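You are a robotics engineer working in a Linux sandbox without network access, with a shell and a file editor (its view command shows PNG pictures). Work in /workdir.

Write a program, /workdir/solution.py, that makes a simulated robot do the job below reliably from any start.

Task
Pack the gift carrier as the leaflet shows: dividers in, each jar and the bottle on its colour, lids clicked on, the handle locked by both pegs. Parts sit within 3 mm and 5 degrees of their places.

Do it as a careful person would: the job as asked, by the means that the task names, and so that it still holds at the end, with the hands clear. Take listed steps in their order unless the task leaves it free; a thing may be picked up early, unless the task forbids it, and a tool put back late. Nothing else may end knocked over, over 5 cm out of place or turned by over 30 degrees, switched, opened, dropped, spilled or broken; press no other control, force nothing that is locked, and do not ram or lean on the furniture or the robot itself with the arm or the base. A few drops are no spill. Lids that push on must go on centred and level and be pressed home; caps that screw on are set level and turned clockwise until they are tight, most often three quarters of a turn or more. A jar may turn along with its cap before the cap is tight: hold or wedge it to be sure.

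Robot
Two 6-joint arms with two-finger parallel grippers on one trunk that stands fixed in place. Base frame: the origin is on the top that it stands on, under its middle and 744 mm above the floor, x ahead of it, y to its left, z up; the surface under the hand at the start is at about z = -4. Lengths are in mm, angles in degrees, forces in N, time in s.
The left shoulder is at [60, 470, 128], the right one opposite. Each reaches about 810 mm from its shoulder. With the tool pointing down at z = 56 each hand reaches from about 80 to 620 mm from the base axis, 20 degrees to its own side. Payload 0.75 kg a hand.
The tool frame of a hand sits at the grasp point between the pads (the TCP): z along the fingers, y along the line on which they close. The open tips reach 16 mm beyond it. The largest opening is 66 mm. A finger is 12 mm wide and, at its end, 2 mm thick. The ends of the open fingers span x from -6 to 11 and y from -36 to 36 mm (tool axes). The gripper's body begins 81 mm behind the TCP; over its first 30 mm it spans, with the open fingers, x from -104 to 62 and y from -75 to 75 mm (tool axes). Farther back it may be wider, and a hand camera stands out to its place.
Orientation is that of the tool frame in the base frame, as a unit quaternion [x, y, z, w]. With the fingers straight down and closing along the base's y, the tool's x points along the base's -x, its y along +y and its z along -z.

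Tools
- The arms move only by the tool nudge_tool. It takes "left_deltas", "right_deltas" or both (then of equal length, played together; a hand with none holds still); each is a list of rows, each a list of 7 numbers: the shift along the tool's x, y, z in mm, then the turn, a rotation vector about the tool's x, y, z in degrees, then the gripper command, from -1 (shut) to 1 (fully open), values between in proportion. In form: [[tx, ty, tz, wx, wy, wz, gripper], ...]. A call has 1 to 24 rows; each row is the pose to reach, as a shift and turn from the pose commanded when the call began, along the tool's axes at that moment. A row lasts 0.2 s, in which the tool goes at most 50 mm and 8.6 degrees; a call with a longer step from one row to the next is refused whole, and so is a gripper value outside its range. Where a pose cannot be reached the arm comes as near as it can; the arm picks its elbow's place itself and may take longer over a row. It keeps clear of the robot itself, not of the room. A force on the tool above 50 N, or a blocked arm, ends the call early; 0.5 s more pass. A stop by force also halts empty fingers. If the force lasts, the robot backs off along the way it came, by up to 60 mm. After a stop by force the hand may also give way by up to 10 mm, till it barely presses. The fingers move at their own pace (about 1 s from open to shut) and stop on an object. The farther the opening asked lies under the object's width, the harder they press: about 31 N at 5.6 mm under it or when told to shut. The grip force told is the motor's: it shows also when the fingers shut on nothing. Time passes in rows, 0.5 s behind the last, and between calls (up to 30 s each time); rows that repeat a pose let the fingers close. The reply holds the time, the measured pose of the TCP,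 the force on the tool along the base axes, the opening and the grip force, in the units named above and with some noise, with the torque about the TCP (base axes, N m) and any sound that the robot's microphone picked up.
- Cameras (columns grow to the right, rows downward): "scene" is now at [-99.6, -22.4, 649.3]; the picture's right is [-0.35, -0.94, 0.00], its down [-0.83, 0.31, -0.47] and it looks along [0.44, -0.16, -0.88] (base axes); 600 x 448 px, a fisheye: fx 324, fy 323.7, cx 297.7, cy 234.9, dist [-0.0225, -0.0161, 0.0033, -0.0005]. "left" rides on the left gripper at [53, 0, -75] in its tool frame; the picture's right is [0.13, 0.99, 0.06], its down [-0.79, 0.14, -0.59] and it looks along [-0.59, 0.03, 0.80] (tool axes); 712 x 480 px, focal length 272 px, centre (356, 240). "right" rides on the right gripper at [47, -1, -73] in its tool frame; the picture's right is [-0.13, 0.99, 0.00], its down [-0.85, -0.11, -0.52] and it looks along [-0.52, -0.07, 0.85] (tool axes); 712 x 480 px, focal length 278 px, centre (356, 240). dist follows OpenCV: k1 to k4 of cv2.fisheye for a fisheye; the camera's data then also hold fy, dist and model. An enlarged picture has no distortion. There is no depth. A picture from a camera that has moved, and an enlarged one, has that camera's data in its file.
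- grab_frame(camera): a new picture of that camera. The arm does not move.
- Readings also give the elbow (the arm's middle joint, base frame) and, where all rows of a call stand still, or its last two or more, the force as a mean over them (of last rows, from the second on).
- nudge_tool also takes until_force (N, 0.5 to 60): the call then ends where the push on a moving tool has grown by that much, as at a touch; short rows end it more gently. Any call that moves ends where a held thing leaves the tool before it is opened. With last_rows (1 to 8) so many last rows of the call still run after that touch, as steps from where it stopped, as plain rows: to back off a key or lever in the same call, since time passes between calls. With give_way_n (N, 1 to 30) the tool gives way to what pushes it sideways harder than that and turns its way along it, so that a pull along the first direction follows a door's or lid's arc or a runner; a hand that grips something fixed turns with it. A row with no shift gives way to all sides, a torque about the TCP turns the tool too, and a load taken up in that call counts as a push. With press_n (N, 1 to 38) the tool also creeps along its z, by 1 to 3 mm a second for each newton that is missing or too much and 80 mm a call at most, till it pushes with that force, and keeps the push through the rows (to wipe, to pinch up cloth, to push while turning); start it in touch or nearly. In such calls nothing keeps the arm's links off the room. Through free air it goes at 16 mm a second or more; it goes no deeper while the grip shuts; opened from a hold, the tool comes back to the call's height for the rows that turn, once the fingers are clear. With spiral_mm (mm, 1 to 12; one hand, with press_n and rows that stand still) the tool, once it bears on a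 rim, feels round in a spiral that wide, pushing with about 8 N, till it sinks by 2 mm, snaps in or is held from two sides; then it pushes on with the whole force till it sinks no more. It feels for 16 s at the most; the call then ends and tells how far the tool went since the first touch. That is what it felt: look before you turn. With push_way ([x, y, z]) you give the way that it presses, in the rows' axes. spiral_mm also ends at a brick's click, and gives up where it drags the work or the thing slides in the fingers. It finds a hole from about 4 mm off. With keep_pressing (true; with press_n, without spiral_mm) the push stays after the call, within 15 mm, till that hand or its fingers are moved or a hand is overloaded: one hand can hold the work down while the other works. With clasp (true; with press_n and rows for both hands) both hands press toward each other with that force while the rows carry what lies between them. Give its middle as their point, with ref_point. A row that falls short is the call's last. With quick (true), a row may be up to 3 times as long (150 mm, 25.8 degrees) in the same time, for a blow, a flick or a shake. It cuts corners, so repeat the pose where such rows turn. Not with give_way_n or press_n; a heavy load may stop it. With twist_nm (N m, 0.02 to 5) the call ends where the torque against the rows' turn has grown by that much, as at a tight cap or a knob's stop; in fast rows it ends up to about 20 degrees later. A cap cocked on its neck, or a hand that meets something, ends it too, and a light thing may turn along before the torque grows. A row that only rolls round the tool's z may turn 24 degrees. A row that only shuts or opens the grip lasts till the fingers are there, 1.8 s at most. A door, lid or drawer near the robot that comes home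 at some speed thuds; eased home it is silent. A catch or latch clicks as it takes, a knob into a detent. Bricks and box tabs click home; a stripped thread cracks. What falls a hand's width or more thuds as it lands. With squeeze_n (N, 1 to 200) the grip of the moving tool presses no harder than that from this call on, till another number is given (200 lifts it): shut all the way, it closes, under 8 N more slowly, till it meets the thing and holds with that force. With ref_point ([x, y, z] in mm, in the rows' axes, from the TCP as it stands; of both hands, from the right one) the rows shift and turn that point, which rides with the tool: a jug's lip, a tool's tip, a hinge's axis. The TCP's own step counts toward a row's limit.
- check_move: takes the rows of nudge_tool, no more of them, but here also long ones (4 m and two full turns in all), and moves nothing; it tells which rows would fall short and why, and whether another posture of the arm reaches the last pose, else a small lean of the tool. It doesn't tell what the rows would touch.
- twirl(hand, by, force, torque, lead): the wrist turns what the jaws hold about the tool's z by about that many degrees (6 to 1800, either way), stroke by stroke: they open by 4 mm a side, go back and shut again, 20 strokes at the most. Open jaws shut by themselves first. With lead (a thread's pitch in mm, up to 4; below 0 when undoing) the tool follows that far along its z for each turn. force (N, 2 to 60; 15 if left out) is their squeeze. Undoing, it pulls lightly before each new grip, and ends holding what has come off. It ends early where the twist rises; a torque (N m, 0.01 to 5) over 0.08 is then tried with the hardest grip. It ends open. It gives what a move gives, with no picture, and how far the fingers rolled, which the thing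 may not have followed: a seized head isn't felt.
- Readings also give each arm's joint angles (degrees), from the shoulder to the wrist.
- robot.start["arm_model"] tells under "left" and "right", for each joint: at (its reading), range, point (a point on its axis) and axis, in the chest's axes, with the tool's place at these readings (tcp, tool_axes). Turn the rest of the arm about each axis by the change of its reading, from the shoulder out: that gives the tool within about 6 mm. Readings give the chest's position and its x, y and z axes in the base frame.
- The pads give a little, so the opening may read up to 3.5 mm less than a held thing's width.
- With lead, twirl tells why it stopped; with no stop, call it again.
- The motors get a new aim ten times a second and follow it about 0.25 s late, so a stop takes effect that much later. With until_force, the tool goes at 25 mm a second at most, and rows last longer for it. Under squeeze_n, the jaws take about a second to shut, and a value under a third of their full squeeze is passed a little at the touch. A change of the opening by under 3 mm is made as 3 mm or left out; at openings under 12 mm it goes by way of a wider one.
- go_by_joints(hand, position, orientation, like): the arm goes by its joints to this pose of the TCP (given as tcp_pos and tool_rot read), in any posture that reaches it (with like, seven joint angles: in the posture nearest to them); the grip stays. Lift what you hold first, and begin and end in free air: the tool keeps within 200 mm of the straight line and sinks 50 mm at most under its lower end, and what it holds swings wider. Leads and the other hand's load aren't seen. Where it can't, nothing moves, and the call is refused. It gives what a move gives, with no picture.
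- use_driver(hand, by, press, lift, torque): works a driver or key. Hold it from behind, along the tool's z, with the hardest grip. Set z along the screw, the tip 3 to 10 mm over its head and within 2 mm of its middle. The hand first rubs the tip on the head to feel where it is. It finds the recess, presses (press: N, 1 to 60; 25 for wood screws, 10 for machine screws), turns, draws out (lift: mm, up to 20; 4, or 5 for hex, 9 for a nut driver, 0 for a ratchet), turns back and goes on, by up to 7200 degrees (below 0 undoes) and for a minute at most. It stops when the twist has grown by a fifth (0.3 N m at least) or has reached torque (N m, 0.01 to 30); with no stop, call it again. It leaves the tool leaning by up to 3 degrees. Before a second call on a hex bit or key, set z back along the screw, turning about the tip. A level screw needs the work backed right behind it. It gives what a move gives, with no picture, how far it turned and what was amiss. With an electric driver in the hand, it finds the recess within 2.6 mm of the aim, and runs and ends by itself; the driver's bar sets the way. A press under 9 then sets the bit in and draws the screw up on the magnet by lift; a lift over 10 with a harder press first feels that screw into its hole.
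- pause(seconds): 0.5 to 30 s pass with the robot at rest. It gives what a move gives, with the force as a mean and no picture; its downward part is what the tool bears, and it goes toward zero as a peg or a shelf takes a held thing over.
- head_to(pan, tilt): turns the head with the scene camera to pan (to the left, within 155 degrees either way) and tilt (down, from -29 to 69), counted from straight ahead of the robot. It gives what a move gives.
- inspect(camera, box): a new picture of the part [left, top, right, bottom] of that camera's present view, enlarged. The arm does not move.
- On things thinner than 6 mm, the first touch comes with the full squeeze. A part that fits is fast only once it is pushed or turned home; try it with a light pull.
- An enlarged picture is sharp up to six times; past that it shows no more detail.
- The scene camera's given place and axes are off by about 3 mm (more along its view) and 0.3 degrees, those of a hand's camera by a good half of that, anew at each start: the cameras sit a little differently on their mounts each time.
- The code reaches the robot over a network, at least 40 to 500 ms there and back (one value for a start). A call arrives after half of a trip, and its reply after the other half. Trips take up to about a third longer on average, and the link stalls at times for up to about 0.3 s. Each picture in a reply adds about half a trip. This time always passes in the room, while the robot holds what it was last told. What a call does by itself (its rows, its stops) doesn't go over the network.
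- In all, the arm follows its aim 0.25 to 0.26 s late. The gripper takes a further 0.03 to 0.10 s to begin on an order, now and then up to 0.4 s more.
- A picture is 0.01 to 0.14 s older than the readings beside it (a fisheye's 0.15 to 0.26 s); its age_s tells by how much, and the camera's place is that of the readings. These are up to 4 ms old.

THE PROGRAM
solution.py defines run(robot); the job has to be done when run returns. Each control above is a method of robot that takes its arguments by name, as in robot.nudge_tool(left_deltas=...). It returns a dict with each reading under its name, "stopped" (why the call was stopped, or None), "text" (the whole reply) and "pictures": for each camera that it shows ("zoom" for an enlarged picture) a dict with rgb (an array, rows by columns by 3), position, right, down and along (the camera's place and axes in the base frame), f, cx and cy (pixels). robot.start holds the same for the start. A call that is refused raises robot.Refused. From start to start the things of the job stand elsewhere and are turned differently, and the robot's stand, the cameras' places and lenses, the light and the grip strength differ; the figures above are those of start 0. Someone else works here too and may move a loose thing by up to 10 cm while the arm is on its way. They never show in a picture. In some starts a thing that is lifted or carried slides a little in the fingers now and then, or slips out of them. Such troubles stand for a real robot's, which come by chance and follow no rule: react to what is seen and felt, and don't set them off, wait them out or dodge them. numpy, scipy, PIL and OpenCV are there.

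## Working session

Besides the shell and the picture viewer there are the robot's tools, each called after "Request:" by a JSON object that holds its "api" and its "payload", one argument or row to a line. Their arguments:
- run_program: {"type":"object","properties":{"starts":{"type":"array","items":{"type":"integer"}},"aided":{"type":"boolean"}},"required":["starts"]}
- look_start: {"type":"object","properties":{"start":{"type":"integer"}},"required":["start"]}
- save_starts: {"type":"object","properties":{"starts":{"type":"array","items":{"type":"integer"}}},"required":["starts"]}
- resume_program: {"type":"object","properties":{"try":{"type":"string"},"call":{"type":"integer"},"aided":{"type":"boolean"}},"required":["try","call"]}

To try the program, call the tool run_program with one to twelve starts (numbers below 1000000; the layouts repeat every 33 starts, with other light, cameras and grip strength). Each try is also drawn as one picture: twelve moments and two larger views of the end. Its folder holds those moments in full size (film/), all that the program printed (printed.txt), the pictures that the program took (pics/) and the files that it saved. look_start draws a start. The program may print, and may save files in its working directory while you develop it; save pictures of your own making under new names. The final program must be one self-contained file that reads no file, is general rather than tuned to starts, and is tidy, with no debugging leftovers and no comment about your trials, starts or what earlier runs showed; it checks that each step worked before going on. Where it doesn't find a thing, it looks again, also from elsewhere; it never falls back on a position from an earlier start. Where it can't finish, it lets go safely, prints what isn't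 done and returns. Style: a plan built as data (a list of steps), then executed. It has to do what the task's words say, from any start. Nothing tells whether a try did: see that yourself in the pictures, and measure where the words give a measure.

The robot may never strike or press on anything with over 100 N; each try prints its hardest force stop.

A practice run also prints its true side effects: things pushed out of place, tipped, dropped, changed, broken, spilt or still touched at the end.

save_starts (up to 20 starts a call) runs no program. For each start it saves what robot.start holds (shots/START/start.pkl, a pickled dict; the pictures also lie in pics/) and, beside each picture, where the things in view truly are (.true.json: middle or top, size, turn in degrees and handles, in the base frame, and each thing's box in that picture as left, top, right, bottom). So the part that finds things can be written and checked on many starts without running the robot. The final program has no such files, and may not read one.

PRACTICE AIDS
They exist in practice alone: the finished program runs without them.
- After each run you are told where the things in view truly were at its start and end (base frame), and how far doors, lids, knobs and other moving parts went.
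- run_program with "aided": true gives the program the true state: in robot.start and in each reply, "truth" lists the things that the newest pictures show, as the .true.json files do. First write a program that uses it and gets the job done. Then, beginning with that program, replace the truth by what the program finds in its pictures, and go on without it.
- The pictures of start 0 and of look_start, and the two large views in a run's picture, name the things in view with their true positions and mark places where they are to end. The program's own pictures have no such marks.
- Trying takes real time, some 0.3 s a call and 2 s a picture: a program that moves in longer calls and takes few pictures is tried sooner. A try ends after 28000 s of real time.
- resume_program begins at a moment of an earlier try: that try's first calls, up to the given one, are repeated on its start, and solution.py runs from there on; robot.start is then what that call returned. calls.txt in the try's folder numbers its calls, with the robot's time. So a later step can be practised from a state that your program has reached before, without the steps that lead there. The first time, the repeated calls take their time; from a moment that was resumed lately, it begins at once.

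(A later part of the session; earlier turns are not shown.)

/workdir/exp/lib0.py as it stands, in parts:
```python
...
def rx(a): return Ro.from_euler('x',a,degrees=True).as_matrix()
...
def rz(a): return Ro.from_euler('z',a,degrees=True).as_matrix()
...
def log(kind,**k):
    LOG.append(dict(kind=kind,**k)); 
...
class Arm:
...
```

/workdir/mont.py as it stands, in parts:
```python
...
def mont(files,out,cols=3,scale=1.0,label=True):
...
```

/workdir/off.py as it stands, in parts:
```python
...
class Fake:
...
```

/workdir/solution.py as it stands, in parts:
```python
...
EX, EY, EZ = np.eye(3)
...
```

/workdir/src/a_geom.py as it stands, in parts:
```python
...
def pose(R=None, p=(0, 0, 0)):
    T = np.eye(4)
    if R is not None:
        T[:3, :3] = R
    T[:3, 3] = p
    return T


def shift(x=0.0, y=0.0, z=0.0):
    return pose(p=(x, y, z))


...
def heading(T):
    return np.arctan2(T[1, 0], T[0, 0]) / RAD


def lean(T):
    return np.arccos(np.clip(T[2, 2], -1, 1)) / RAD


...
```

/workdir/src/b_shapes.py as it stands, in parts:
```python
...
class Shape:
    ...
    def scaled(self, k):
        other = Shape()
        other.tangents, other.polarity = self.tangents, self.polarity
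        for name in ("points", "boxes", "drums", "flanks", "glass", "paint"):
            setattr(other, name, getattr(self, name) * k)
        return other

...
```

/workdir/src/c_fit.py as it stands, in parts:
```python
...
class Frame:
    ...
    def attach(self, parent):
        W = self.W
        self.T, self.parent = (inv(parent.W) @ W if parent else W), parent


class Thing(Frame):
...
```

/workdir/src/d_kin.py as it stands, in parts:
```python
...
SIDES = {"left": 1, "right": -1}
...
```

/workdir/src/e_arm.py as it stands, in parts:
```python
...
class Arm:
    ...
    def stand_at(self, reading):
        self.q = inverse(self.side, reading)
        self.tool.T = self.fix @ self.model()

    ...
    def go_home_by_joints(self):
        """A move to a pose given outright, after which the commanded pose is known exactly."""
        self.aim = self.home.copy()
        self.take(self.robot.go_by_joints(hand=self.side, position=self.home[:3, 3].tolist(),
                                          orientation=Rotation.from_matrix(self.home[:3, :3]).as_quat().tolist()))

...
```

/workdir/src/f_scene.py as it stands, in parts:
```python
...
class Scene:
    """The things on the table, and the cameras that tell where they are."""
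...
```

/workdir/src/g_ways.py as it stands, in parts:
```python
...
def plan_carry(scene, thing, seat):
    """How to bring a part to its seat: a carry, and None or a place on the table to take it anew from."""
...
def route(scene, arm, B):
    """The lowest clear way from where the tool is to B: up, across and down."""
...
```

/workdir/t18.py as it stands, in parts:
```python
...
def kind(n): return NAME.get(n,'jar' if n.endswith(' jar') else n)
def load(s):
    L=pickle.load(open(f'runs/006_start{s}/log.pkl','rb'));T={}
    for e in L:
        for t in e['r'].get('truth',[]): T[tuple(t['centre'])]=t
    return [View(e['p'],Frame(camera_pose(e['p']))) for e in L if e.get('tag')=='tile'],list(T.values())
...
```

```bash
cd /workdir && cat dev.py off.py util.py mont.py exp/lib0.py; ls runs runs/010* tmp | head -120
```

```text
import os
os.environ['OPENBLAS_NUM_THREADS']='1'
import glob,pickle,sys,time,json
for _f in sorted(glob.glob('/workdir/src/*.py')): exec(compile(open(_f).read(),_f,'exec'))
from mont import mont
np.set_printoptions(precision=2,suppress=True,linewidth=200,floatmode='fixed',sign=' ')
def draw(view,things,others=(),k=1,col=(0,255,0),im=None):
    if im is None:
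        im=view.rgb[:,:,::-1].copy(); im[view.mask>0]=im[view.mask>0]//2+np.uint8([60,0,0])
        if k!=1: im=cv2.resize(im,None,fx=k,fy=k,interpolation=cv2.INTER_CUBIC)
    for t in things:
        P,_,_=visible_edges(view,t,[*things,*others])
        for u in (view.project(P)+0.5)*k-0.5: cv2.circle(im,(int(round(u[0])),int(round(u[1]))),1,col,-1)
    return im
# offline harness: fake robot that serves the recorded survey
from dev import *
class Fake:
    def __init__(s,n,run='006'):
        s.L=pickle.load(open(f'runs/{run}_start{n}/log.pkl','rb'));s.start=pickle.load(open(f'shots/{n}/start.pkl','rb'))
        s.tiles=itertools.cycle([e['p'] for e in s.L if e.get('tag')=='tile']);s.truth=s.L[0]['r']['truth']
    def head_to(s,**k): pass
    def go_by_joints(s,**k): return s.L[1]['r']
    def grab_frame(s,camera): return dict(pictures=dict(scene=[e['p'] for e in s.L if e.get('tag')=='fish'][0]))
    def inspect(s,camera,box): return dict(pictures=dict(zoom=next(s.tiles)))
def build(n):
    r=Fake(n);arms=[Arm(r,s) for s in SIDES]
    for a in arms: a.go_home_by_joints()
    sc=Scene(r,arms);V=sc.overview();sc.level=r.truth[0]['foot_top_z'][0];sc.find_carrier(V);sc.update(V);sc.find_rack(V)
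    return r,sc,V
if __name__=='__main__':
  for n in map(int,sys.argv[1:]):
    t=time.time();r,sc,V=build(n)
    miss=[x['name'] for x in r.truth if min(norm(th.T[:2,3]-x['centre'][:2]) for th in sc.things if th.kind!='rack')>12]
    print(n,'%.0fs k %.3f/%.3f'%(time.time()-t,sc.scale,r.truth[0]['size'][0]/238),[len(sc.all(k)) for k in ['leaflet','rack',*KINDS]],miss,sc.white,[t.T[:2,3] for t in sc.all('leaflet')],flush=True)
    sc.robot=None
    for a in sc.arms: a.robot=None
    pickle.dump(([(t.kind,t.T,t.hue) for t in sc.things],sc.scale,sc.level),open(f'tmp/scene{n}.pkl','wb'))
import numpy as np, cv2, json, pickle, glob
def loadpic(path):
    path=path.replace('.png','').replace('.json','')
    p=json.load(open(path+'.json'))
    for k in ['position','right','down','along','dist']:
        if k in p: p[k]=np.array(p[k],float)
    p['rgb']=cv2.imread(path+'.png')[:,:,::-1].copy()
    return p
def camR(p):
    R=np.array([p['right'],p['down'],p['along']]).T
    u,s,v=np.linalg.svd(R); return u@v
def proj(p,X):
    c=(np.asarray(X,float)-p['position'])@camR(p)
    if p.get('model')=='fisheye':
        r=np.hypot(c[...,0],c[...,1])+1e-9; th=np.arctan2(r,c[...,2]); k=p['dist']
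        t=th*(1+k[0]*th**2+k[1]*th**4+k[2]*th**6+k[3]*th**8)
        return np.stack([p['cx']+p['f']*t*c[...,0]/r,p['cy']+p['fy']*t*c[...,1]/r],-1)
    return np.stack([p['cx']+p['f']*c[...,0]/c[...,2],p['cy']+p['f']*c[...,1]/c[...,2]],-1)
def back(p,uv,z):
    uv=np.asarray(uv,float)
    d=np.stack([(uv[...,0]-p['cx'])/p['f'],(uv[...,1]-p['cy'])/p['f'],np.ones(uv.shape[:-1])],-1)@camR(p).T
    return p['position']+d*((z-p['position'][2])/d[...,2])[...,None]
def ortho(p,z,x0=-200,x1=700,y0=-750,y1=750,res=2.5):
    xs=np.arange(x1,x0,-res);ys=np.arange(y1,y0,-res)
    X,Y=np.meshgrid(xs,ys,indexing='ij')
    uv=proj(p,np.stack([X,Y,0*X+z],-1)).astype(np.float32)
    return cv2.remap(p['rgb'],uv[...,0],uv[...,1],cv2.INTER_LINEAR)
def truth(s):
    T={}
    for c in ['scene','left','right']:
        for t in json.load(open(f'shots/{s}/pics/000_{c}.true.json'))['things']:
            T[(t['name'],tuple(t['centre']))]=t
    return list(T.values())
def plane_view(p,O,U,V,ur,vr,res=0.2,grid=10):
    us=np.arange(ur[0],ur[1],res);vs=np.arange(vr[1],vr[0],-res)
    X=np.array(O,float)+us[None,:,None]*np.array(U,float)+vs[:,None,None]*np.array(V,float)
    uv=proj(p,X).astype(np.float32)
    o=cv2.remap(p['rgb'],uv[...,0],uv[...,1],cv2.INTER_CUBIC)[:,:,::-1].copy()
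    if grid:
        for u in np.arange(np.ceil(ur[0]/grid)*grid,ur[1],grid):
            cv2.putText(o,'%d'%u,(int((u-ur[0])/res)-8,10),0,0.35,(255,255,255))
            for v in np.arange(np.ceil(vr[0]/grid)*grid,vr[1],grid):
                cv2.drawMarker(o,(int(round((u-ur[0])/res)),int(round((vr[1]-v)/res))),(255,255,0),0,4)
        for v in np.arange(np.ceil(vr[0]/grid)*grid,vr[1],grid): cv2.putText(o,'%d'%v,(0,int((vr[1]-v)/res)+4),0,0.35,(255,255,255))
    return o
import sys,cv2,numpy as np
def mont(files,out,cols=3,scale=1.0,label=True):
    ims=[]
    for f in files:
        im=cv2.imread(f) if isinstance(f,str) else f
        if scale!=1: im=cv2.resize(im,None,fx=scale,fy=scale,interpolation=cv2.INTER_AREA if scale<1 else cv2.INTER_CUBIC)
        if label and isinstance(f,str): cv2.putText(im,f[-40:],(3,12),0,0.4,(0,255,255),1)
        ims.append(im)
    h=max(i.shape[0] for i in ims);w=max(i.shape[1] for i in ims)
    rows=(len(ims)+cols-1)//cols
    M=np.zeros((rows*h,cols*w,3),np.uint8)
    for k,i in enumerate(ims):
        M[(k//cols)*h:(k//cols)*h+i.shape[0],(k%cols)*w:(k%cols)*w+i.shape[1]]=i
    cv2.imwrite(out,M)
if __name__=='__main__':
    mont(sys.argv[4:],sys.argv[1],int(sys.argv[2]),float(sys.argv[3]))
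import numpy as np, pickle, time
from scipy.spatial.transform import Rotation as Ro
def rx(a): return Ro.from_euler('x',a,degrees=True).as_matrix()
def ry(a): return Ro.from_euler('y',a,degrees=True).as_matrix()
def rz(a): return Ro.from_euler('z',a,degrees=True).as_matrix()
def pose(R,p):
    T=np.eye(4);T[:3,:3]=R;T[:3,3]=p;return T
inv=np.linalg.inv
def rv(R): return Ro.from_matrix(R[:3,:3]).as_rotvec(degrees=True)
def ex(v): return Ro.from_rotvec(v,degrees=True).as_matrix()
def down(yaw,tilt=0): return rz(yaw)@ry(180-tilt)
def proj(p,X):
    d=np.array(X,float)-p['position']; c=np.array([d@p['right'],d@p['down'],d@p['along']])
    if p.get('model')=='fisheye':
        r=np.hypot(c[0],c[1]); th=np.arctan2(r,c[2]); k=p['dist']
        t=th*(1+k[0]*th**2+k[1]*th**4+k[2]*th**6+k[3]*th**8)
        return np.array([p['cx']+p['f']*t*c[0]/r,p['cy']+p['fy']*t*c[1]/r])
    return np.array([p['cx']+p['f']*c[0]/c[2],p['cy']+p['f']*c[1]/c[2]])
LOG=[]
def log(kind,**k):
    LOG.append(dict(kind=kind,**k)); 
def save(): pickle.dump(LOG,open('log.pkl','wb'))
def slim(r): return {k:v for k,v in r.items() if k not in('pictures',)}
class Arm:
    def __init__(s,robot,side):
        s.robot=robot;s.side=side;s.r=robot.start;s.cmd=s.read();s.grip=1.0
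    def read(s): return pose(Ro.from_quat(s.r[s.side+'_tool_rot']).as_matrix(),s.r[s.side+'_tcp_pos'])
    def joints(s,T):
        s.r=s.robot.go_by_joints(hand=s.side,position=T[:3,3].tolist(),orientation=Ro.from_matrix(T[:3,:3]).as_quat().tolist())
        s.cmd=s.read() if s.r['stopped'] else T.copy()
        log('joints',side=s.side,cmd=s.cmd,r=slim(s.r))
    def rows(s,Ts,**k):
        for i in range(0,len(Ts),24):
            rows=[]
            for T in Ts[i:i+24]:
                D=inv(s.cmd)@T; rows.append([*D[:3,3],*rv(D),s.grip])
            s.r=s.robot.nudge_tool(**{s.side+'_deltas':np.array(rows).tolist()},**k)
            s.cmd=s.read() if s.r['stopped'] else T.copy()
            log('move',side=s.side,cmd=T.copy(),r=slim(s.r),k=k)
            if s.r['stopped']: print('STOP',s.r['stopped']);break
        return s.r
    def line(s,T,v=40,w=8,hold=0,**k):
        A=s.cmd;d=T[:3,3]-A[:3,3];a=rv(A[:3,:3].T@T[:3,:3])
        n=int(max(1,np.ceil(np.linalg.norm(d)/v),np.ceil(np.linalg.norm(a)/w)))
        return s.rows([pose(A[:3,:3]@ex(a*i/n),A[:3,3]+d*i/n) for i in range(1,n+1)]+[T]*hold,**k)
    def err(s):
        M=s.read();return np.round(M[:3,3]-s.cmd[:3,3],1),np.round(rv(M[:3,:3]@s.cmd[:3,:3].T),1)
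def pic(robot,cam,box=None,tag=None,**k):
    r=robot.grab_frame(camera=cam) if box is None else robot.inspect(camera=cam,box=[int(b) for b in box])
    p=r['pictures'][cam if box is None else 'zoom']
    log('pic',cam=cam,p=p,r=slim(r),tag=tag,**k)
    return p
def thing(robot,name): return [t for t in robot.start['truth'] if t['name']==name]
runs:
002_start0
003_start0
005_start0
005_start33
005_start7
006_start1
006_start10
006_start11
006_start12
006_start13
006_start2
006_start3
006_start4
006_start5
006_start6
006_start8
006_start9
007_start4
008_start7
009_start7
010_start7

runs/010_start7:
calls.txt
film
film.png
log.pkl
pics
printed.txt
solution.py

tmp:
close.pkl
d_kin_old.py
kin.pkl
m.png
m2.png
o.txt
o1.txt
o2.txt
res.pkl
scene1.pkl
scene10.pkl
scene11.pkl
scene12.pkl
scene13.pkl
scene2.pkl
scene3.pkl
scene4.pkl
scene5.pkl
scene6.pkl
scene8.pkl
scene9.pkl
```

View /workdir/start0/pics/000_scene.png

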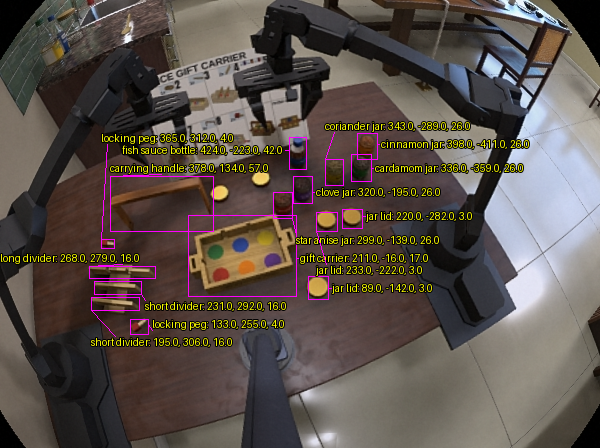

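```bash
cd /workdir && python3 - <<'E'
import pickle,json
L=pickle.load(open('runs/006_start2/log.pkl','rb'))
for t in L[0]['r']['truth'][:16]: print(json.dumps(t)[:420])
print(L[1]['r']['text'][:1500])
print(L[1]['r'].keys())
E
cat plot.py t20.py t18.py
```

```text
{"name": "gift carrier", "centre": [204.0, -13.0, 20.0], "size": [252.0, 138.0, 47.0], "yaw": -90.0, "tilt": 0, "foot_top_z": [-4.0, 43.0]}
{"name": "long divider", "centre": [230.0, 261.0, 18.0], "size": [191.0, 8.0, 36.0], "yaw": 80.0, "tilt": 0, "foot_top_z": [0.0, 36.0]}
{"name": "short divider", "centre": [188.0, 268.0, 18.0], "size": [128.0, 8.0, 36.0], "yaw": 80.0, "tilt": 0, "foot_top_z": [0.0, 36.0]}
{"name": "short divider", "centre": [120.0, 284.0, 14.0], "size": [128.0, 8.0, 36.0], "yaw": 81.0, "tilt": 0, "foot_top_z": [-4.0, 32.0]}
{"name": "star anise jar", "centre": [327.0, -330.0, 29.0], "size": [47.0, 47.0, 66.0], "yaw": -99.0, "tilt": 0, "foot_top_z": [-4.0, 62.0]}
{"name": "cinnamon jar", "centre": [220.0, -179.0, 29.0], "size": [47.0, 47.0, 66.0], "yaw": -167.0, "tilt": 0, "foot_top_z": [-4.0, 62.0]}
{"name": "clove jar", "centre": [171.0, -360.0, 29.0], "size": [47.0, 47.0, 66.0], "yaw": -109.0, "tilt": 0, "foot_top_z": [-4.0, 62.0]}
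{"name": "cardamom jar", "centre": [300.0, -260.0, 29.0], "size": [47.0, 47.0, 66.0], "yaw": -100.0, "tilt": 0, "foot_top_z": [-4.0, 62.0]}
{"name": "coriander jar", "centre": [238.0, -250.0, 29.0], "size": [47.0, 47.0, 66.0], "yaw": 45.0, "tilt": 0, "foot_top_z": [-4.0, 62.0]}
{"name": "fish sauce bottle", "centre": [297.0, -191.0, 46.0], "size": [47.0, 47.0, 99.0], "yaw": -114.0, "tilt": 0, "foot_top_z": [-4.0, 96.0]}
{"name": "carrying handle", "centre": [349.0, 116.0, 63.0], "size": [237.0, 25.0, 133.0], "yaw": -95.0, "tilt": 0, "foot_top_z": [-4.0, 130.0]}
{"name": "locking peg", "centre": [8.0, -148.0, 5.0], "size": [41.0, 17.0, 17.0], "yaw": -156.0, "tilt": 0, "foot_top_z": [-4.0, 13.0]}
{"name": "locking peg", "centre": [287.0, 309.0, 5.0], "size": [41.0, 17.0, 17.0], "yaw": 84.0, "tilt": 0, "foot_top_z": [-4.0, 13.0]}
{"name": "jar lid", "centre": [0.0, 343.0, 4.0], "size": [48.0, 48.0, 16.0], "yaw": 117.0, "tilt": 0, "foot_top_z": [-4.0, 13.0]}
{"name": "jar lid", "centre": [75.0, -238.0, 4.0], "size": [48.0, 48.0, 16.0], "yaw": -100.0, "tilt": 0, "foot_top_z": [-4.0, 13.0]}
{"name": "jar lid", "centre": [-74.0, -262.0, 4.0], "size": [48.0, 48.0, 16.0], "yaw": -176.0, "tilt": 0, "foot_top_z": [-4.0, 13.0]}
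t: 3.2
left_tcp_pos: [332.0, 439.5, 274.8]
left_tool_rot: [-0.001, 1.0, 0.002, -0.01]
left_force: [4.3, -0.5, 2.4]
left_moment: [0.07, 0.14, 0.0]
left_finger_gap: 66.0
left_grip_force: 0.1
left_joint angles: [6.4, -14.9, 0.0, 97.0, -0.1, 99.0, 6.5]
left_elbow: [40.1, 472.0, 433.0]
right_tcp_pos: [333.3, -499.8, 274.2]
right_tool_rot: [0.0, 1.0, 0.002, -0.009]
right_force: [4.1, 0.7, 1.6]
right_moment: [-0.03, -0.16, 0.0]
right_finger_gap: 66.0
right_grip_force: 0.0
right_joint angles: [-6.3, -14.8, 0.0, 97.0, 0.1, 98.8, -6.3]
right_elbow: [41.0, -467.8, 433.2]
chest position: [0.0, -0.2, 127.9]
chest axes: [[1.0, -0.0001, 0.0], [0.0001, 1.0, 0.0], [0.0, 0.0, 1.0]]
head pan, tilt: [-24.7, 61.3]
dict_keys(['stopped', 'text', 't', 'left_tcp_pos', 'left_tool_rot', 'left_force', 'left_moment', 'left_finger_gap', 'left_grip_force', 'left_joint angles', 'left_elbow', 'right_tcp_pos', 'right_tool_rot', 'right_force', 'right_moment', 'right_finger_gap', 'right_grip_force', 'right_joint angles', 'right_elbow', 'chest position', 'chest axes', 'head pan, tilt', 'truth'])
import numpy as np,cv2
def plot(series,out='tmp/m.png',W=1400,H=150,grid=None):
    ims=[]
    for name,ys in series:
        ys=np.atleast_2d(ys);im=np.full((H,W,3),255,np.uint8);lo,hi=np.nanmin(ys),np.nanmax(ys);m=(hi-lo)*.08+1e-6;lo-=m;hi+=m
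        g=grid or 10**np.floor(np.log10(hi-lo))
        for v in np.arange(np.ceil(lo/g)*g,hi,g):
            y=int((hi-v)/(hi-lo)*H);cv2.line(im,(0,y),(W,y),(220,220,220));cv2.putText(im,'%.2f'%v,(0,y+3),0,.3,(0,0,0))
        for y,c in zip(ys,[(200,0,0),(0,0,220),(0,150,0),(0,150,200)]):
            P=np.stack([np.linspace(30,W-5,len(y)),(hi-y)/(hi-lo)*H],1).astype(np.int32);cv2.polylines(im,[P],False,c)
            for p in P: cv2.circle(im,tuple(map(int,p)),2,c,-1)
        cv2.putText(im,name,(40,12),0,.45,(0,0,0));cv2.line(im,(0,H-1),(W,H-1),(0,0,0));ims.append(im)
    cv2.imwrite(out,np.vstack(ims))
from t18 import *
res=pickle.load(open('tmp/res.pkl','rb'))
def top(V,things,x0,x1,y0,y1,r=0.8,z=-4):
    X,Y=np.meshgrid(np.arange(x1,x0,-r),np.arange(y1,y0,-r),indexing='ij');P=np.stack([X,Y,0*X+z],-1)
    o=np.zeros(P.shape)
    for v in V:
        uv=v.project(P);m=v.shows(uv);o[m]=v.sample(uv)[m]
    o=np.ascontiguousarray(o[:,:,::-1].astype(np.uint8));eye=V[0].frame.W[:3,3]
    for t in things:
        for v in V:
            p=visible_edges(v,t,things)[0];p=eye+(p-eye)*((z-eye[2])/(p[:,2]-eye[2]))[:,None]
            for a in p: cv2.circle(o,(int(round((y1-a[1])/r)),int(round((x1-a[0])/r))),0,(0,255,0) if t.kind!='rack' else (255,255,0),-1)
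    return o
if __name__=='__main__':
  ims=[]
  for s in(3,5,9,13,1,11):
    V,T=load(s);k=T[0]['size'][0]/238
    th=[Thing(r[1],SHAPES[r[1]].scaled(k),r[4]) for r in res if r[0]==s]
    ims.append(top(V,th,120,440,110,450,.7))
  mont(ims,'tmp/m.png',3)
from dev import *
NAME={'gift carrier':'carrier','carrying handle':'handle','locking peg':'peg','jar lid':'lid','fish sauce bottle':'bottle'}
def kind(n): return NAME.get(n,'jar' if n.endswith(' jar') else n)
def load(s):
    L=pickle.load(open(f'runs/006_start{s}/log.pkl','rb'));T={}
    for e in L:
        for t in e['r'].get('truth',[]): T[tuple(t['centre'])]=t
    return [View(e['p'],Frame(camera_pose(e['p']))) for e in L if e.get('tag')=='tile'],list(T.values())
if __name__=='__main__':
  for s in map(int,sys.argv[1:]):
    V,T=load(s);k=T[0]['size'][0]/238;z0=T[0]['foot_top_z'][0]
    t=time.time();C=Chart(V,z0);print('==',s,'chart %.1f'%(time.time()-t))
    for n,rests,c in[('carrier',turned(180,3),2),('leaflet',[pose(rz(a)) for a in np.arange(-30,30,1.5)],2),('handle',turned(180,2.5),2),('long divider',turned(180,3,shift(z=4)),3),('short divider',turned(180,4,shift(z=4)),5),('rack',turned(180,5),2),('bottle',[np.eye(4)],3),('jar',[np.eye(4)],10),('lid',[np.eye(4)],9),('peg',turned(360,15),5)]:
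        t=time.time();B=C.sweep(SHAPES[n].scaled(k if n!='leaflet' else 1+.36*(k-1)),rests,c)
        def tag(P):
            d=[(norm(P[:2,3]-x['centre'][:2]),kind(x['name'])) for x in T];d=min(d);return ('*' if d[1]==n else d[1][:2]) if d[0]<8 else ''
        print(n,'%.1fs'%(time.time()-t),' '.join('%.2f%s'%(a,tag(P)) for a,P in B))
```

```bash
cd /workdir && cat runs/009_start7/printed.txt | tail -30; cat exp/e4.py | head -60
```

```text
class Sv(Arm):
    def __init__(s,*a):
        super().__init__(*a);s.learn=np.zeros((2,6))
    def q(s): return inverse(s.side,s.read())
    def band(s,q):
        g=gravity(s.side,q)
        mid=-g*[0,.21,.09,.8,.6,0];half=np.array([.15,.12*g[1],.11*g[2],.25,.25,.2])
        return np.array([mid-half,mid+half])
    def go(s,T,v=4,push=None,hold=0):
        q0=s.q();q1=inverse(s.side,T);lag0=inverse(s.side,s.cmd)-q0
        d=q1-q0;up=(d>0).astype(int);mv=abs(d)>0.04;J=np.arange(6)
        lag=(s.band(q1)+s.learn)[up,J]
        lag=np.where(mv,lag,lag0)
        n=int(max(1,np.ceil(norm(T[:3,3]-s.read()[:3,3])/v)))
        s.rows([forward(s.side,q0+d*i/n+lag) for i in range(1,n+1)]+[forward(s.side,q1+lag)]*hold)
        q=s.q();new=inverse(s.side,s.cmd)-q-s.band(q)[up,J]
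        s.learn[up,J]=np.where(mv,new,s.learn[up,J])
        M=s.read();out('  e',M[:3,3]-T[:3,3],rv(M@inv(T)),'want',d,'miss',q-q1,'lag',inverse(s.side,s.cmd)-q)
        return M[:3,3]-T[:3,3]
np.set_printoptions(precision=2,suppress=True,linewidth=250,floatmode='fixed',sign=' ')
def out(*a): print(*a,file=open('log.txt','a'))
def run(robot):
    A={s:Sv(robot,s) for s in('left','right')}
    park={'left':pose(down(0),[330,440,280]),'right':pose(down(0),[330,-500,280])}
    for s in A: A[s].line(park[s])
    rng=np.random.default_rng(2)
    a=A['right']
    for i in range(8):
        T=pose(down(rng.uniform(0,120),rng.uniform(0,20)),[rng.uniform(180,270),rng.uniform(-60,40),130])
        a.line(shift(z=25)@T);a.learn*=0;out('target',i,a.q().round(),gravity('right',a.q()))
        a.go(shift(z=15)@T);a.go(shift(z=8)@T);a.go(shift(z=3)@T)
        for k in range(5):
            e=a.go(T)
            if norm(e[:2])<0.35 and abs(e[2])<1: break
        out(' down');a.go(shift(z=-4)@T,2)
    a.grip=-1
    T=pose(down(70),[120,-70,60]);a.line(shift(z=80)@T);a.line(T);a.go(shift(z=-35)@T)
    out('touch')
    for z in range(40,62,3):
        a.go(shift(z=-z)@T);a.learn*=0;out(z,a.read()[:3,3],a.r['right_force'],a.r['right_moment'])
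    qc=inverse('right',a.cmd)
    def show(t): out(t,a.read()[:3,3],rv(a.read()@inv(T)),a.r['right_force'],a.r['right_moment'],inverse('right',a.cmd)-a.q())
    Jf=jacobian('right',a.q())[:3].T/RAD/1000;kp=np.array([43,265,227,10,37,10])*RAD
    out('Jf',Jf.T)
    for F in(5,10,20):
        a.line(forward('right',qc+Jf@[0,0,-F]/kp),v=5,hold=3);show(F)
    qc=inverse('right',a.cmd)
    for j,d in enumerate([1,.5,.5,3,2,3]):
        for sg in(1,-1,0):
            a.line(forward('right',qc+np.eye(6)[j]*d*sg),v=5,hold=3);show('j%d %+.1f'%(j,d*sg))
    a.line(shift(z=-35)@T,v=10);show('up')
    a.line(shift(z=-70)@T,v=5,until_force=8);show('until');out(a.r['text'].split('chest position')[1][100:]);out(a.r['stopped'])
    a.cmd=a.read();a.line(a.cmd,hold=2);show('stay')
    a.line(a.cmd,hold=15,press_n=20);show('press');out(a.r['text'].split('right_elbow')[1]);out(a.r['stopped'])
    a.cmd=a.read();a.line(a.cmd,hold=2);show('stay')
    a.line(shift(z=60)@a.cmd,v=10);show('up')
```

```bash
cd /workdir && cat > t21.py <<'E'
from off import *
def load_scene(n):
    r=Fake(n);arms=[Arm(r,s) for s in SIDES]
    for a in arms: a.go_home_by_joints()
    sc=Scene(r,arms);th,sc.scale,sc.level=pickle.load(open(f'tmp/scene{n}.pkl','rb'))
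    sc.things=[]
    for k,T,h in th:
        t=sc.new(k,T) if k not in('stand','leaflet') else Thing(k,SHAPES[k].scaled(1 if k=='stand' else sc.scale**.36),T)
        t.hue=h;sc.things.append(t)
    sc.carrier=sc.all('carrier')[0]
    return sc
def seats(sc):
    k=sc.scale;S=[]
    S.append((sc.all('long divider')[0],shift(z=10*k)))
    for t,x in zip(sc.all('short divider'),(-30,30)): S.append((t,pose(rz(90),(x*k,0,10*k))))
    cells=CELLS
    for t,c in zip(sc.all('jar')+sc.all('bottle'),cells): S.append((t,shift(c[0]*k,c[1]*k,10*k)))
    for t,c in zip(sc.all('lid'),cells): S.append((t,shift(c[0]*k,c[1]*k,59*k)))
    S.append((sc.all('handle')[0],shift(z=8.3*k)))
    for t,s in zip(sc.all('peg'),(-1,1)): S.append((t,pose(rz(90+90*s),(116.5*s*k,0,20.6*k))))
    return S
if __name__=='__main__':
  for n in map(int,sys.argv[1:]):
    sc=load_scene(n);o=[];t0=time.time()
    for th,S in seats(sc):
        seat=sc.carrier.W@S;txt=th.kind[:2]+':'
        for hop in range(3):
            t=time.time()
            try: c,place=plan_carry(sc,th,seat)
            except Setback as e: txt+='FAIL';break
            a=c.arm;tilt=lean(c.taken@pose(rx(180)))
            txt+='%s%.0f/t%.0f'%(a.side[0].upper(),c.cost,tilt)
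            try:
                A=shift(z=45)@th.W@c.taken;r1=route(sc,a,A);a.stand_at(th.W@c.taken);th.attach(a.pads);a.held=th;a.opening=a.gap=PARTS[th.kind].width;a.stand_at(A)
                B=(seat if place is None else place)@c.left
                out=seat[:3,:3]@PARTS[th.kind].out*(PARTS[th.kind].depth+12) if place is None else 20*EZ
                r2=route(sc,a,shift(*out)@B);txt+='(%d,%d)'%(len(r1),len(r2))
            except Setback as e: txt+='NOWAY'
            th.parent=None;a.held=None;th.T=seat if place is None else place;a.stand_at(a.home)
            if place is None: break
            txt+='>'
        th.T=S;th.parent=sc.carrier;o.append(txt)
    print(n,'%.0fs'%(time.time()-t0),'yaw %.0f'%heading(sc.carrier.T),' '.join(o),flush=True)
E
python3 t21.py 1 2 3 4 5 6 > tmp/o1.txt 2>&1 & python3 t21.py 8 9 10 11 12 13 > tmp/o2.txt 2>&1; wait; cat tmp/o1.txt tmp/o2.txt
```

```text
1 10s yaw 87 lo:L6/t0(19,15) sh:L7/t12(19,18) sh:L7/t12(19,17) ja:R5/t12(27,10) ja:R6/t24(20,26) ja:R8/t36(25,22) ja:R5/t12(23,20) ja:R6/t24(16,30) bo:R7/t36(24,29) li:R6/t12(30,11) li:L6/t0(29,12) li:L7/t12(31,19) li:L6/t12(39,14) li:L6/t0(14,27) ha:L4/t0(17,18) pe:R11/t24(35,21) pe:L10/t36NOWAY>L10/t24(33,33)
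2 16s yaw 90 lo:L10/t0(21,16) sh:L11/t36(21,27) sh:L9/t12(21,16) ja:R5/t0(18,16) ja:R5/t0(25,21) ja:R5/t12(15,29) ja:R5/t24(17,24) ja:R5/t0(18,26) bo:R4/t0(20,20) li:R6/t0(27,11) li:R6/t12(32,18) li:L8/t36(32,34) li:R6/t12(26,14) li:R6/t0NOWAY ha:L4/t12(19,16) pe:L11/t36(20,46)>R10/t24NOWAY pe:R9/t12(37,56)>L9/t24(31,24)
3 10s yaw 81 lo:L6/t0(22,13) sh:L8/t12NOWAY sh:L8/t12(22,19) ja:R5/t0(20,19) ja:R5/t12(25,17) ja:R6/t24(18,26) ja:R5/t0(22,19) ja:R5/t12(17,28) bo:R5/t24(13,36) li:R6/t12(30,19) li:R6/t12(27,15) li:R8/t24(26,30) li:L6/t0(14,27) li:L6/t0(16,24) ha:L4/t12(21,12) pe:R9/t0(26,46)>R11/t24(31,11) pe:L12/t24(31,34)
4 10s yaw 88 lo:L5/t0(17,14) sh:L9/t24(20,20) sh:L8/t12(19,14) ja:R5/t0(23,10) ja:R5/t12(16,22) ja:R6/t24(18,28) ja:R5/t0(23,24) ja:R5/t12(15,28) bo:R5/t12(20,29) li:R7/t24(36,11) li:L7/t24(16,18) li:R8/t24NOWAY li:R6/t0(33,13) li:L6/t0(16,33) ha:L4/t0(15,18) pe:R9/t24(30,43)>R9/t24(36,18) pe:L11/t24(48,42)
5 12s yaw 93 lo:FAIL sh:L8/t12(19,17) sh:L7/t12(19,30) ja:R5/t0(27,10) ja:R5/t12(25,15) ja:R6/t24(21,22) ja:R5/t0(22,25) ja:R5/t12(14,29) bo:R5/t24(17,31) li:R6/t0(32,11) li:L8/t36(21,32) li:R8/t24(21,21) li:L8/t0(33,13) li:L6/t12NOWAY ha:L4/t0(16,19) pe:R10/t24(25,28) pe:R7/t0NOWAY>L9/t24(34,26)
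6 13s yaw 83 lo:L7/t12NOWAY sh:L7/t12NOWAY sh:L7/t12(25,18) ja:R5/t12(15,23) ja:R5/t12(19,19) ja:R5/t12(22,18) ja:R5/t0(22,25) ja:R5/t0(13,34) bo:R4/t12(16,28) li:R6/t0(30,16) li:R7/t24(28,23) li:L6/t0NOWAY li:R6/t0(31,16) li:L6/t12(17,27) ha:L4/t0(18,19) pe:R12/t24(33,24) pe:R10/t24(28,32)>L11/t24(31,30)
8 9s yaw 84 lo:L7/t24(21,21) sh:L7/t0(20,18) sh:L7/t12(20,18) ja:R5/t12(15,26) ja:R6/t12(21,21) ja:L7/t36(36,19) ja:R5/t0(17,22) ja:R5/t12(20,24) bo:R5/t24(18,23) li:R6/t12(25,13) li:R7/t12NOWAY li:R8/t36(34,17) li:L6/t12(14,30) li:L6/t0(14,32) ha:L4/t12(17,15) pe:R10/t24(32,23) pe:R8/t0(37,38)>L9/t24(38,35)
9 13s yaw 95 lo:L12/t0(21,15) sh:L8/t12(21,20) sh:L8/t12(21,20) ja:R5/t0(20,14) ja:R5/t12(29,25) ja:R6/t24(21,20) ja:R5/t0(16,32) ja:R5/t0(16,30) bo:R5/t12(17,25) li:R6/t0(29,12) li:R6/t12(34,12) li:R8/t24(19,25) li:R6/t0(26,13) li:L6/t12(18,31) ha:L4/t0(17,16) pe:L7/t0(15,26)>R9/t24(44,31) pe:R7/t0(23,29)>L10/t24(33,23)
10 13s yaw 86 lo:L6/t12(17,14) sh:L7/t12(17,16) sh:L7/t12(17,13) ja:R5/t0(20,27) ja:R5/t12(15,31) ja:R6/t24(24,18) ja:R5/t12(16,24) ja:R5/t0(15,26) bo:R5/t12(18,26) li:R6/t12(33,11) li:R6/t12(30,16) li:L6/t0(15,27) li:R6/t12(16,32) li:R6/t0(25,17) ha:L4/t0(17,18) pe:R7/t12(22,15)>R10/t24(37,19) pe:L7/t0(15,48)>L10/t24(39,33)
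11 11s yaw 76 lo:FAIL sh:L7/t12(22,18) sh:L7/t12(22,18) ja:R5/t12(19,23) ja:R6/t12(25,19) ja:R7/t24(19,28) ja:R5/t12(14,27) ja:R6/t12(23,28) bo:R5/t24(24,22) li:R6/t0(29,14) li:R6/t12(32,14) li:L8/t24(44,23) li:L7/t12(29,16) li:R7/t12NOWAY ha:L4/t0(17,16) pe:L8/t0(27,37)>R11/t24(37,16) pe:L13/t36(17,21)
12 12s yaw 91 lo:L6/t0(22,13) sh:L8/t12(23,23) sh:L8/t12(23,14) ja:R5/t0(21,10) ja:R5/t12(13,28) ja:R5/t12(21,18) ja:R5/t0(16,28) ja:R5/t0(22,19) bo:R4/t12(14,25) li:R6/t12(21,16) li:R6/t12(28,13) li:R7/t12NOWAY li:L7/t12(27,36) li:R8/t12(34,17) ha:L4/t12(17,17) pe:L7/t0(27,25)>R9/t24(47,35) pe:R10/t36(22,45)>L10/t24(33,21)
13 12s yaw 96 lo:FAIL sh:L7/t0(22,20) sh:L8/t12(22,20) ja:R5/t0(19,18) ja:R5/t12(21,20) ja:R5/t12(14,29) ja:R5/t0(23,16) ja:R5/t0(24,21) bo:R4/t12(11,34) li:R6/t0(29,12) li:L6/t0(37,14) li:L6/t12(31,12) li:R6/t0(22,13) li:R6/t12(20,19) ha:L4/t0(17,19) pe:L8/t0(29,41)>R10/t24(44,31) pe:L12/t36(16,20)
```

```bash
cd /workdir && cat > t22.py <<'E'
from t21 import *
import t18,t20
ims=[]
for n in (5,11,13,9,6,3):
    sc=load_scene(n);V,T=t18.load(n)
    print(n,[(t['name'][:2],t['centre'],t['yaw'],t['tilt']) for t in T if 'divider' in t['name']])
    print('   ',[(t.kind[:2],t.T[:3,3].round(1).tolist(),round(heading(t.T),1)) for t in sc.all('long divider','short divider','rack')])
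    c=sc.all('long divider')[0].T[:2,3]
    ims.append(t20.top(V,sc.things[1:],c[0]-150,c[0]+150,c[1]-150,c[1]+150,.65))
mont(ims,'tmp/m.png',3)
E
python3 t22.py
```

```text
5 [('lo', [311.0, 274.0, 14.0], 93.0, 0), ('sh', [269.0, 272.0, 14.0], 93.0, 0), ('sh', [228.0, 270.0, 14.0], 93.0, 0)]
    [('lo', [314.9, 280.7, -4.8], np.float64(92.7)), ('sh', [231.6, 277.2, -7.3], np.float64(92.7)), ('sh', [273.5, 279.1, -6.6], np.float64(92.7)), ('ra', [272.1, 278.2, -8.0], np.float64(93.0))]
11 [('lo', [374.0, 271.0, 10.0], 73.0, 0), ('sh', [338.0, 282.0, 10.0], 73.0, 0), ('sh', [302.0, 293.0, 10.0], 73.0, 0)]
    [('lo', [379.1, 270.1, -8.2], np.float64(73.2)), ('sh', [306.7, 291.9, -7.9], np.float64(73.1)), ('sh', [343.2, 281.3, -8.6], np.float64(73.1)), ('ra', [341.9, 280.3, -10.1], np.float64(73.3))]
13 [('lo', [342.0, 277.0, 18.0], 75.0, 0), ('sh', [304.0, 287.0, 18.0], 75.0, 0), ('sh', [265.0, 297.0, 18.0], 75.0, 0)]
    [('lo', [342.6, 274.9, 0.2], np.float64(74.4)), ('sh', [266.9, 296.5, -0.6], np.float64(74.4)), ('sh', [305.2, 286.0, -1.0], np.float64(74.5)), ('ra', [304.1, 285.5, -3.0], np.float64(74.4))]
9 [('lo', [339.0, 266.0, 15.0], 79.0, 0), ('sh', [300.0, 274.0, 15.0], 79.0, 0), ('sh', [261.0, 281.0, 15.0], 79.0, 0)]
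    [('lo', [342.9, 264.2, -5.9], np.float64(79.3)), ('sh', [263.8, 279.1, -5.6], np.float64(79.2)), ('sh', [303.2, 271.6, -5.6], np.float64(79.2)), ('ra', [301.2, 270.2, -6.1], np.float64(79.4))]
6 [('lo', [119.0, 263.0, 14.0], 80.0, 0), ('sh', [82.0, 270.0, 14.0], 80.0, 0), ('sh', [46.0, 277.0, 14.0], 80.0, 0)]
    [('lo', [119.4, 264.7, -3.6], np.float64(79.7)), ('sh', [45.9, 278.2, -3.6], np.float64(79.6)), ('sh', [82.7, 271.4, -3.3], np.float64(79.6)), ('ra', [84.4, 270.0, -5.0], np.float64(79.7))]
3 [('lo', [219.0, 261.0, 17.0], 71.0, 0), ('sh', [184.0, 273.0, 17.0], 71.0, 0), ('sh', [149.0, 285.0, 17.0], 71.0, 0)]
    [('lo', [224.7, 264.0, -1.2], np.float64(71.4)), ('sh', [154.4, 287.5, -1.3], np.float64(71.3)), ('sh', [189.5, 275.7, -1.1], np.float64(71.3)), ('ra', [188.8, 275.1, -3.1], np.float64(71.4))]
```

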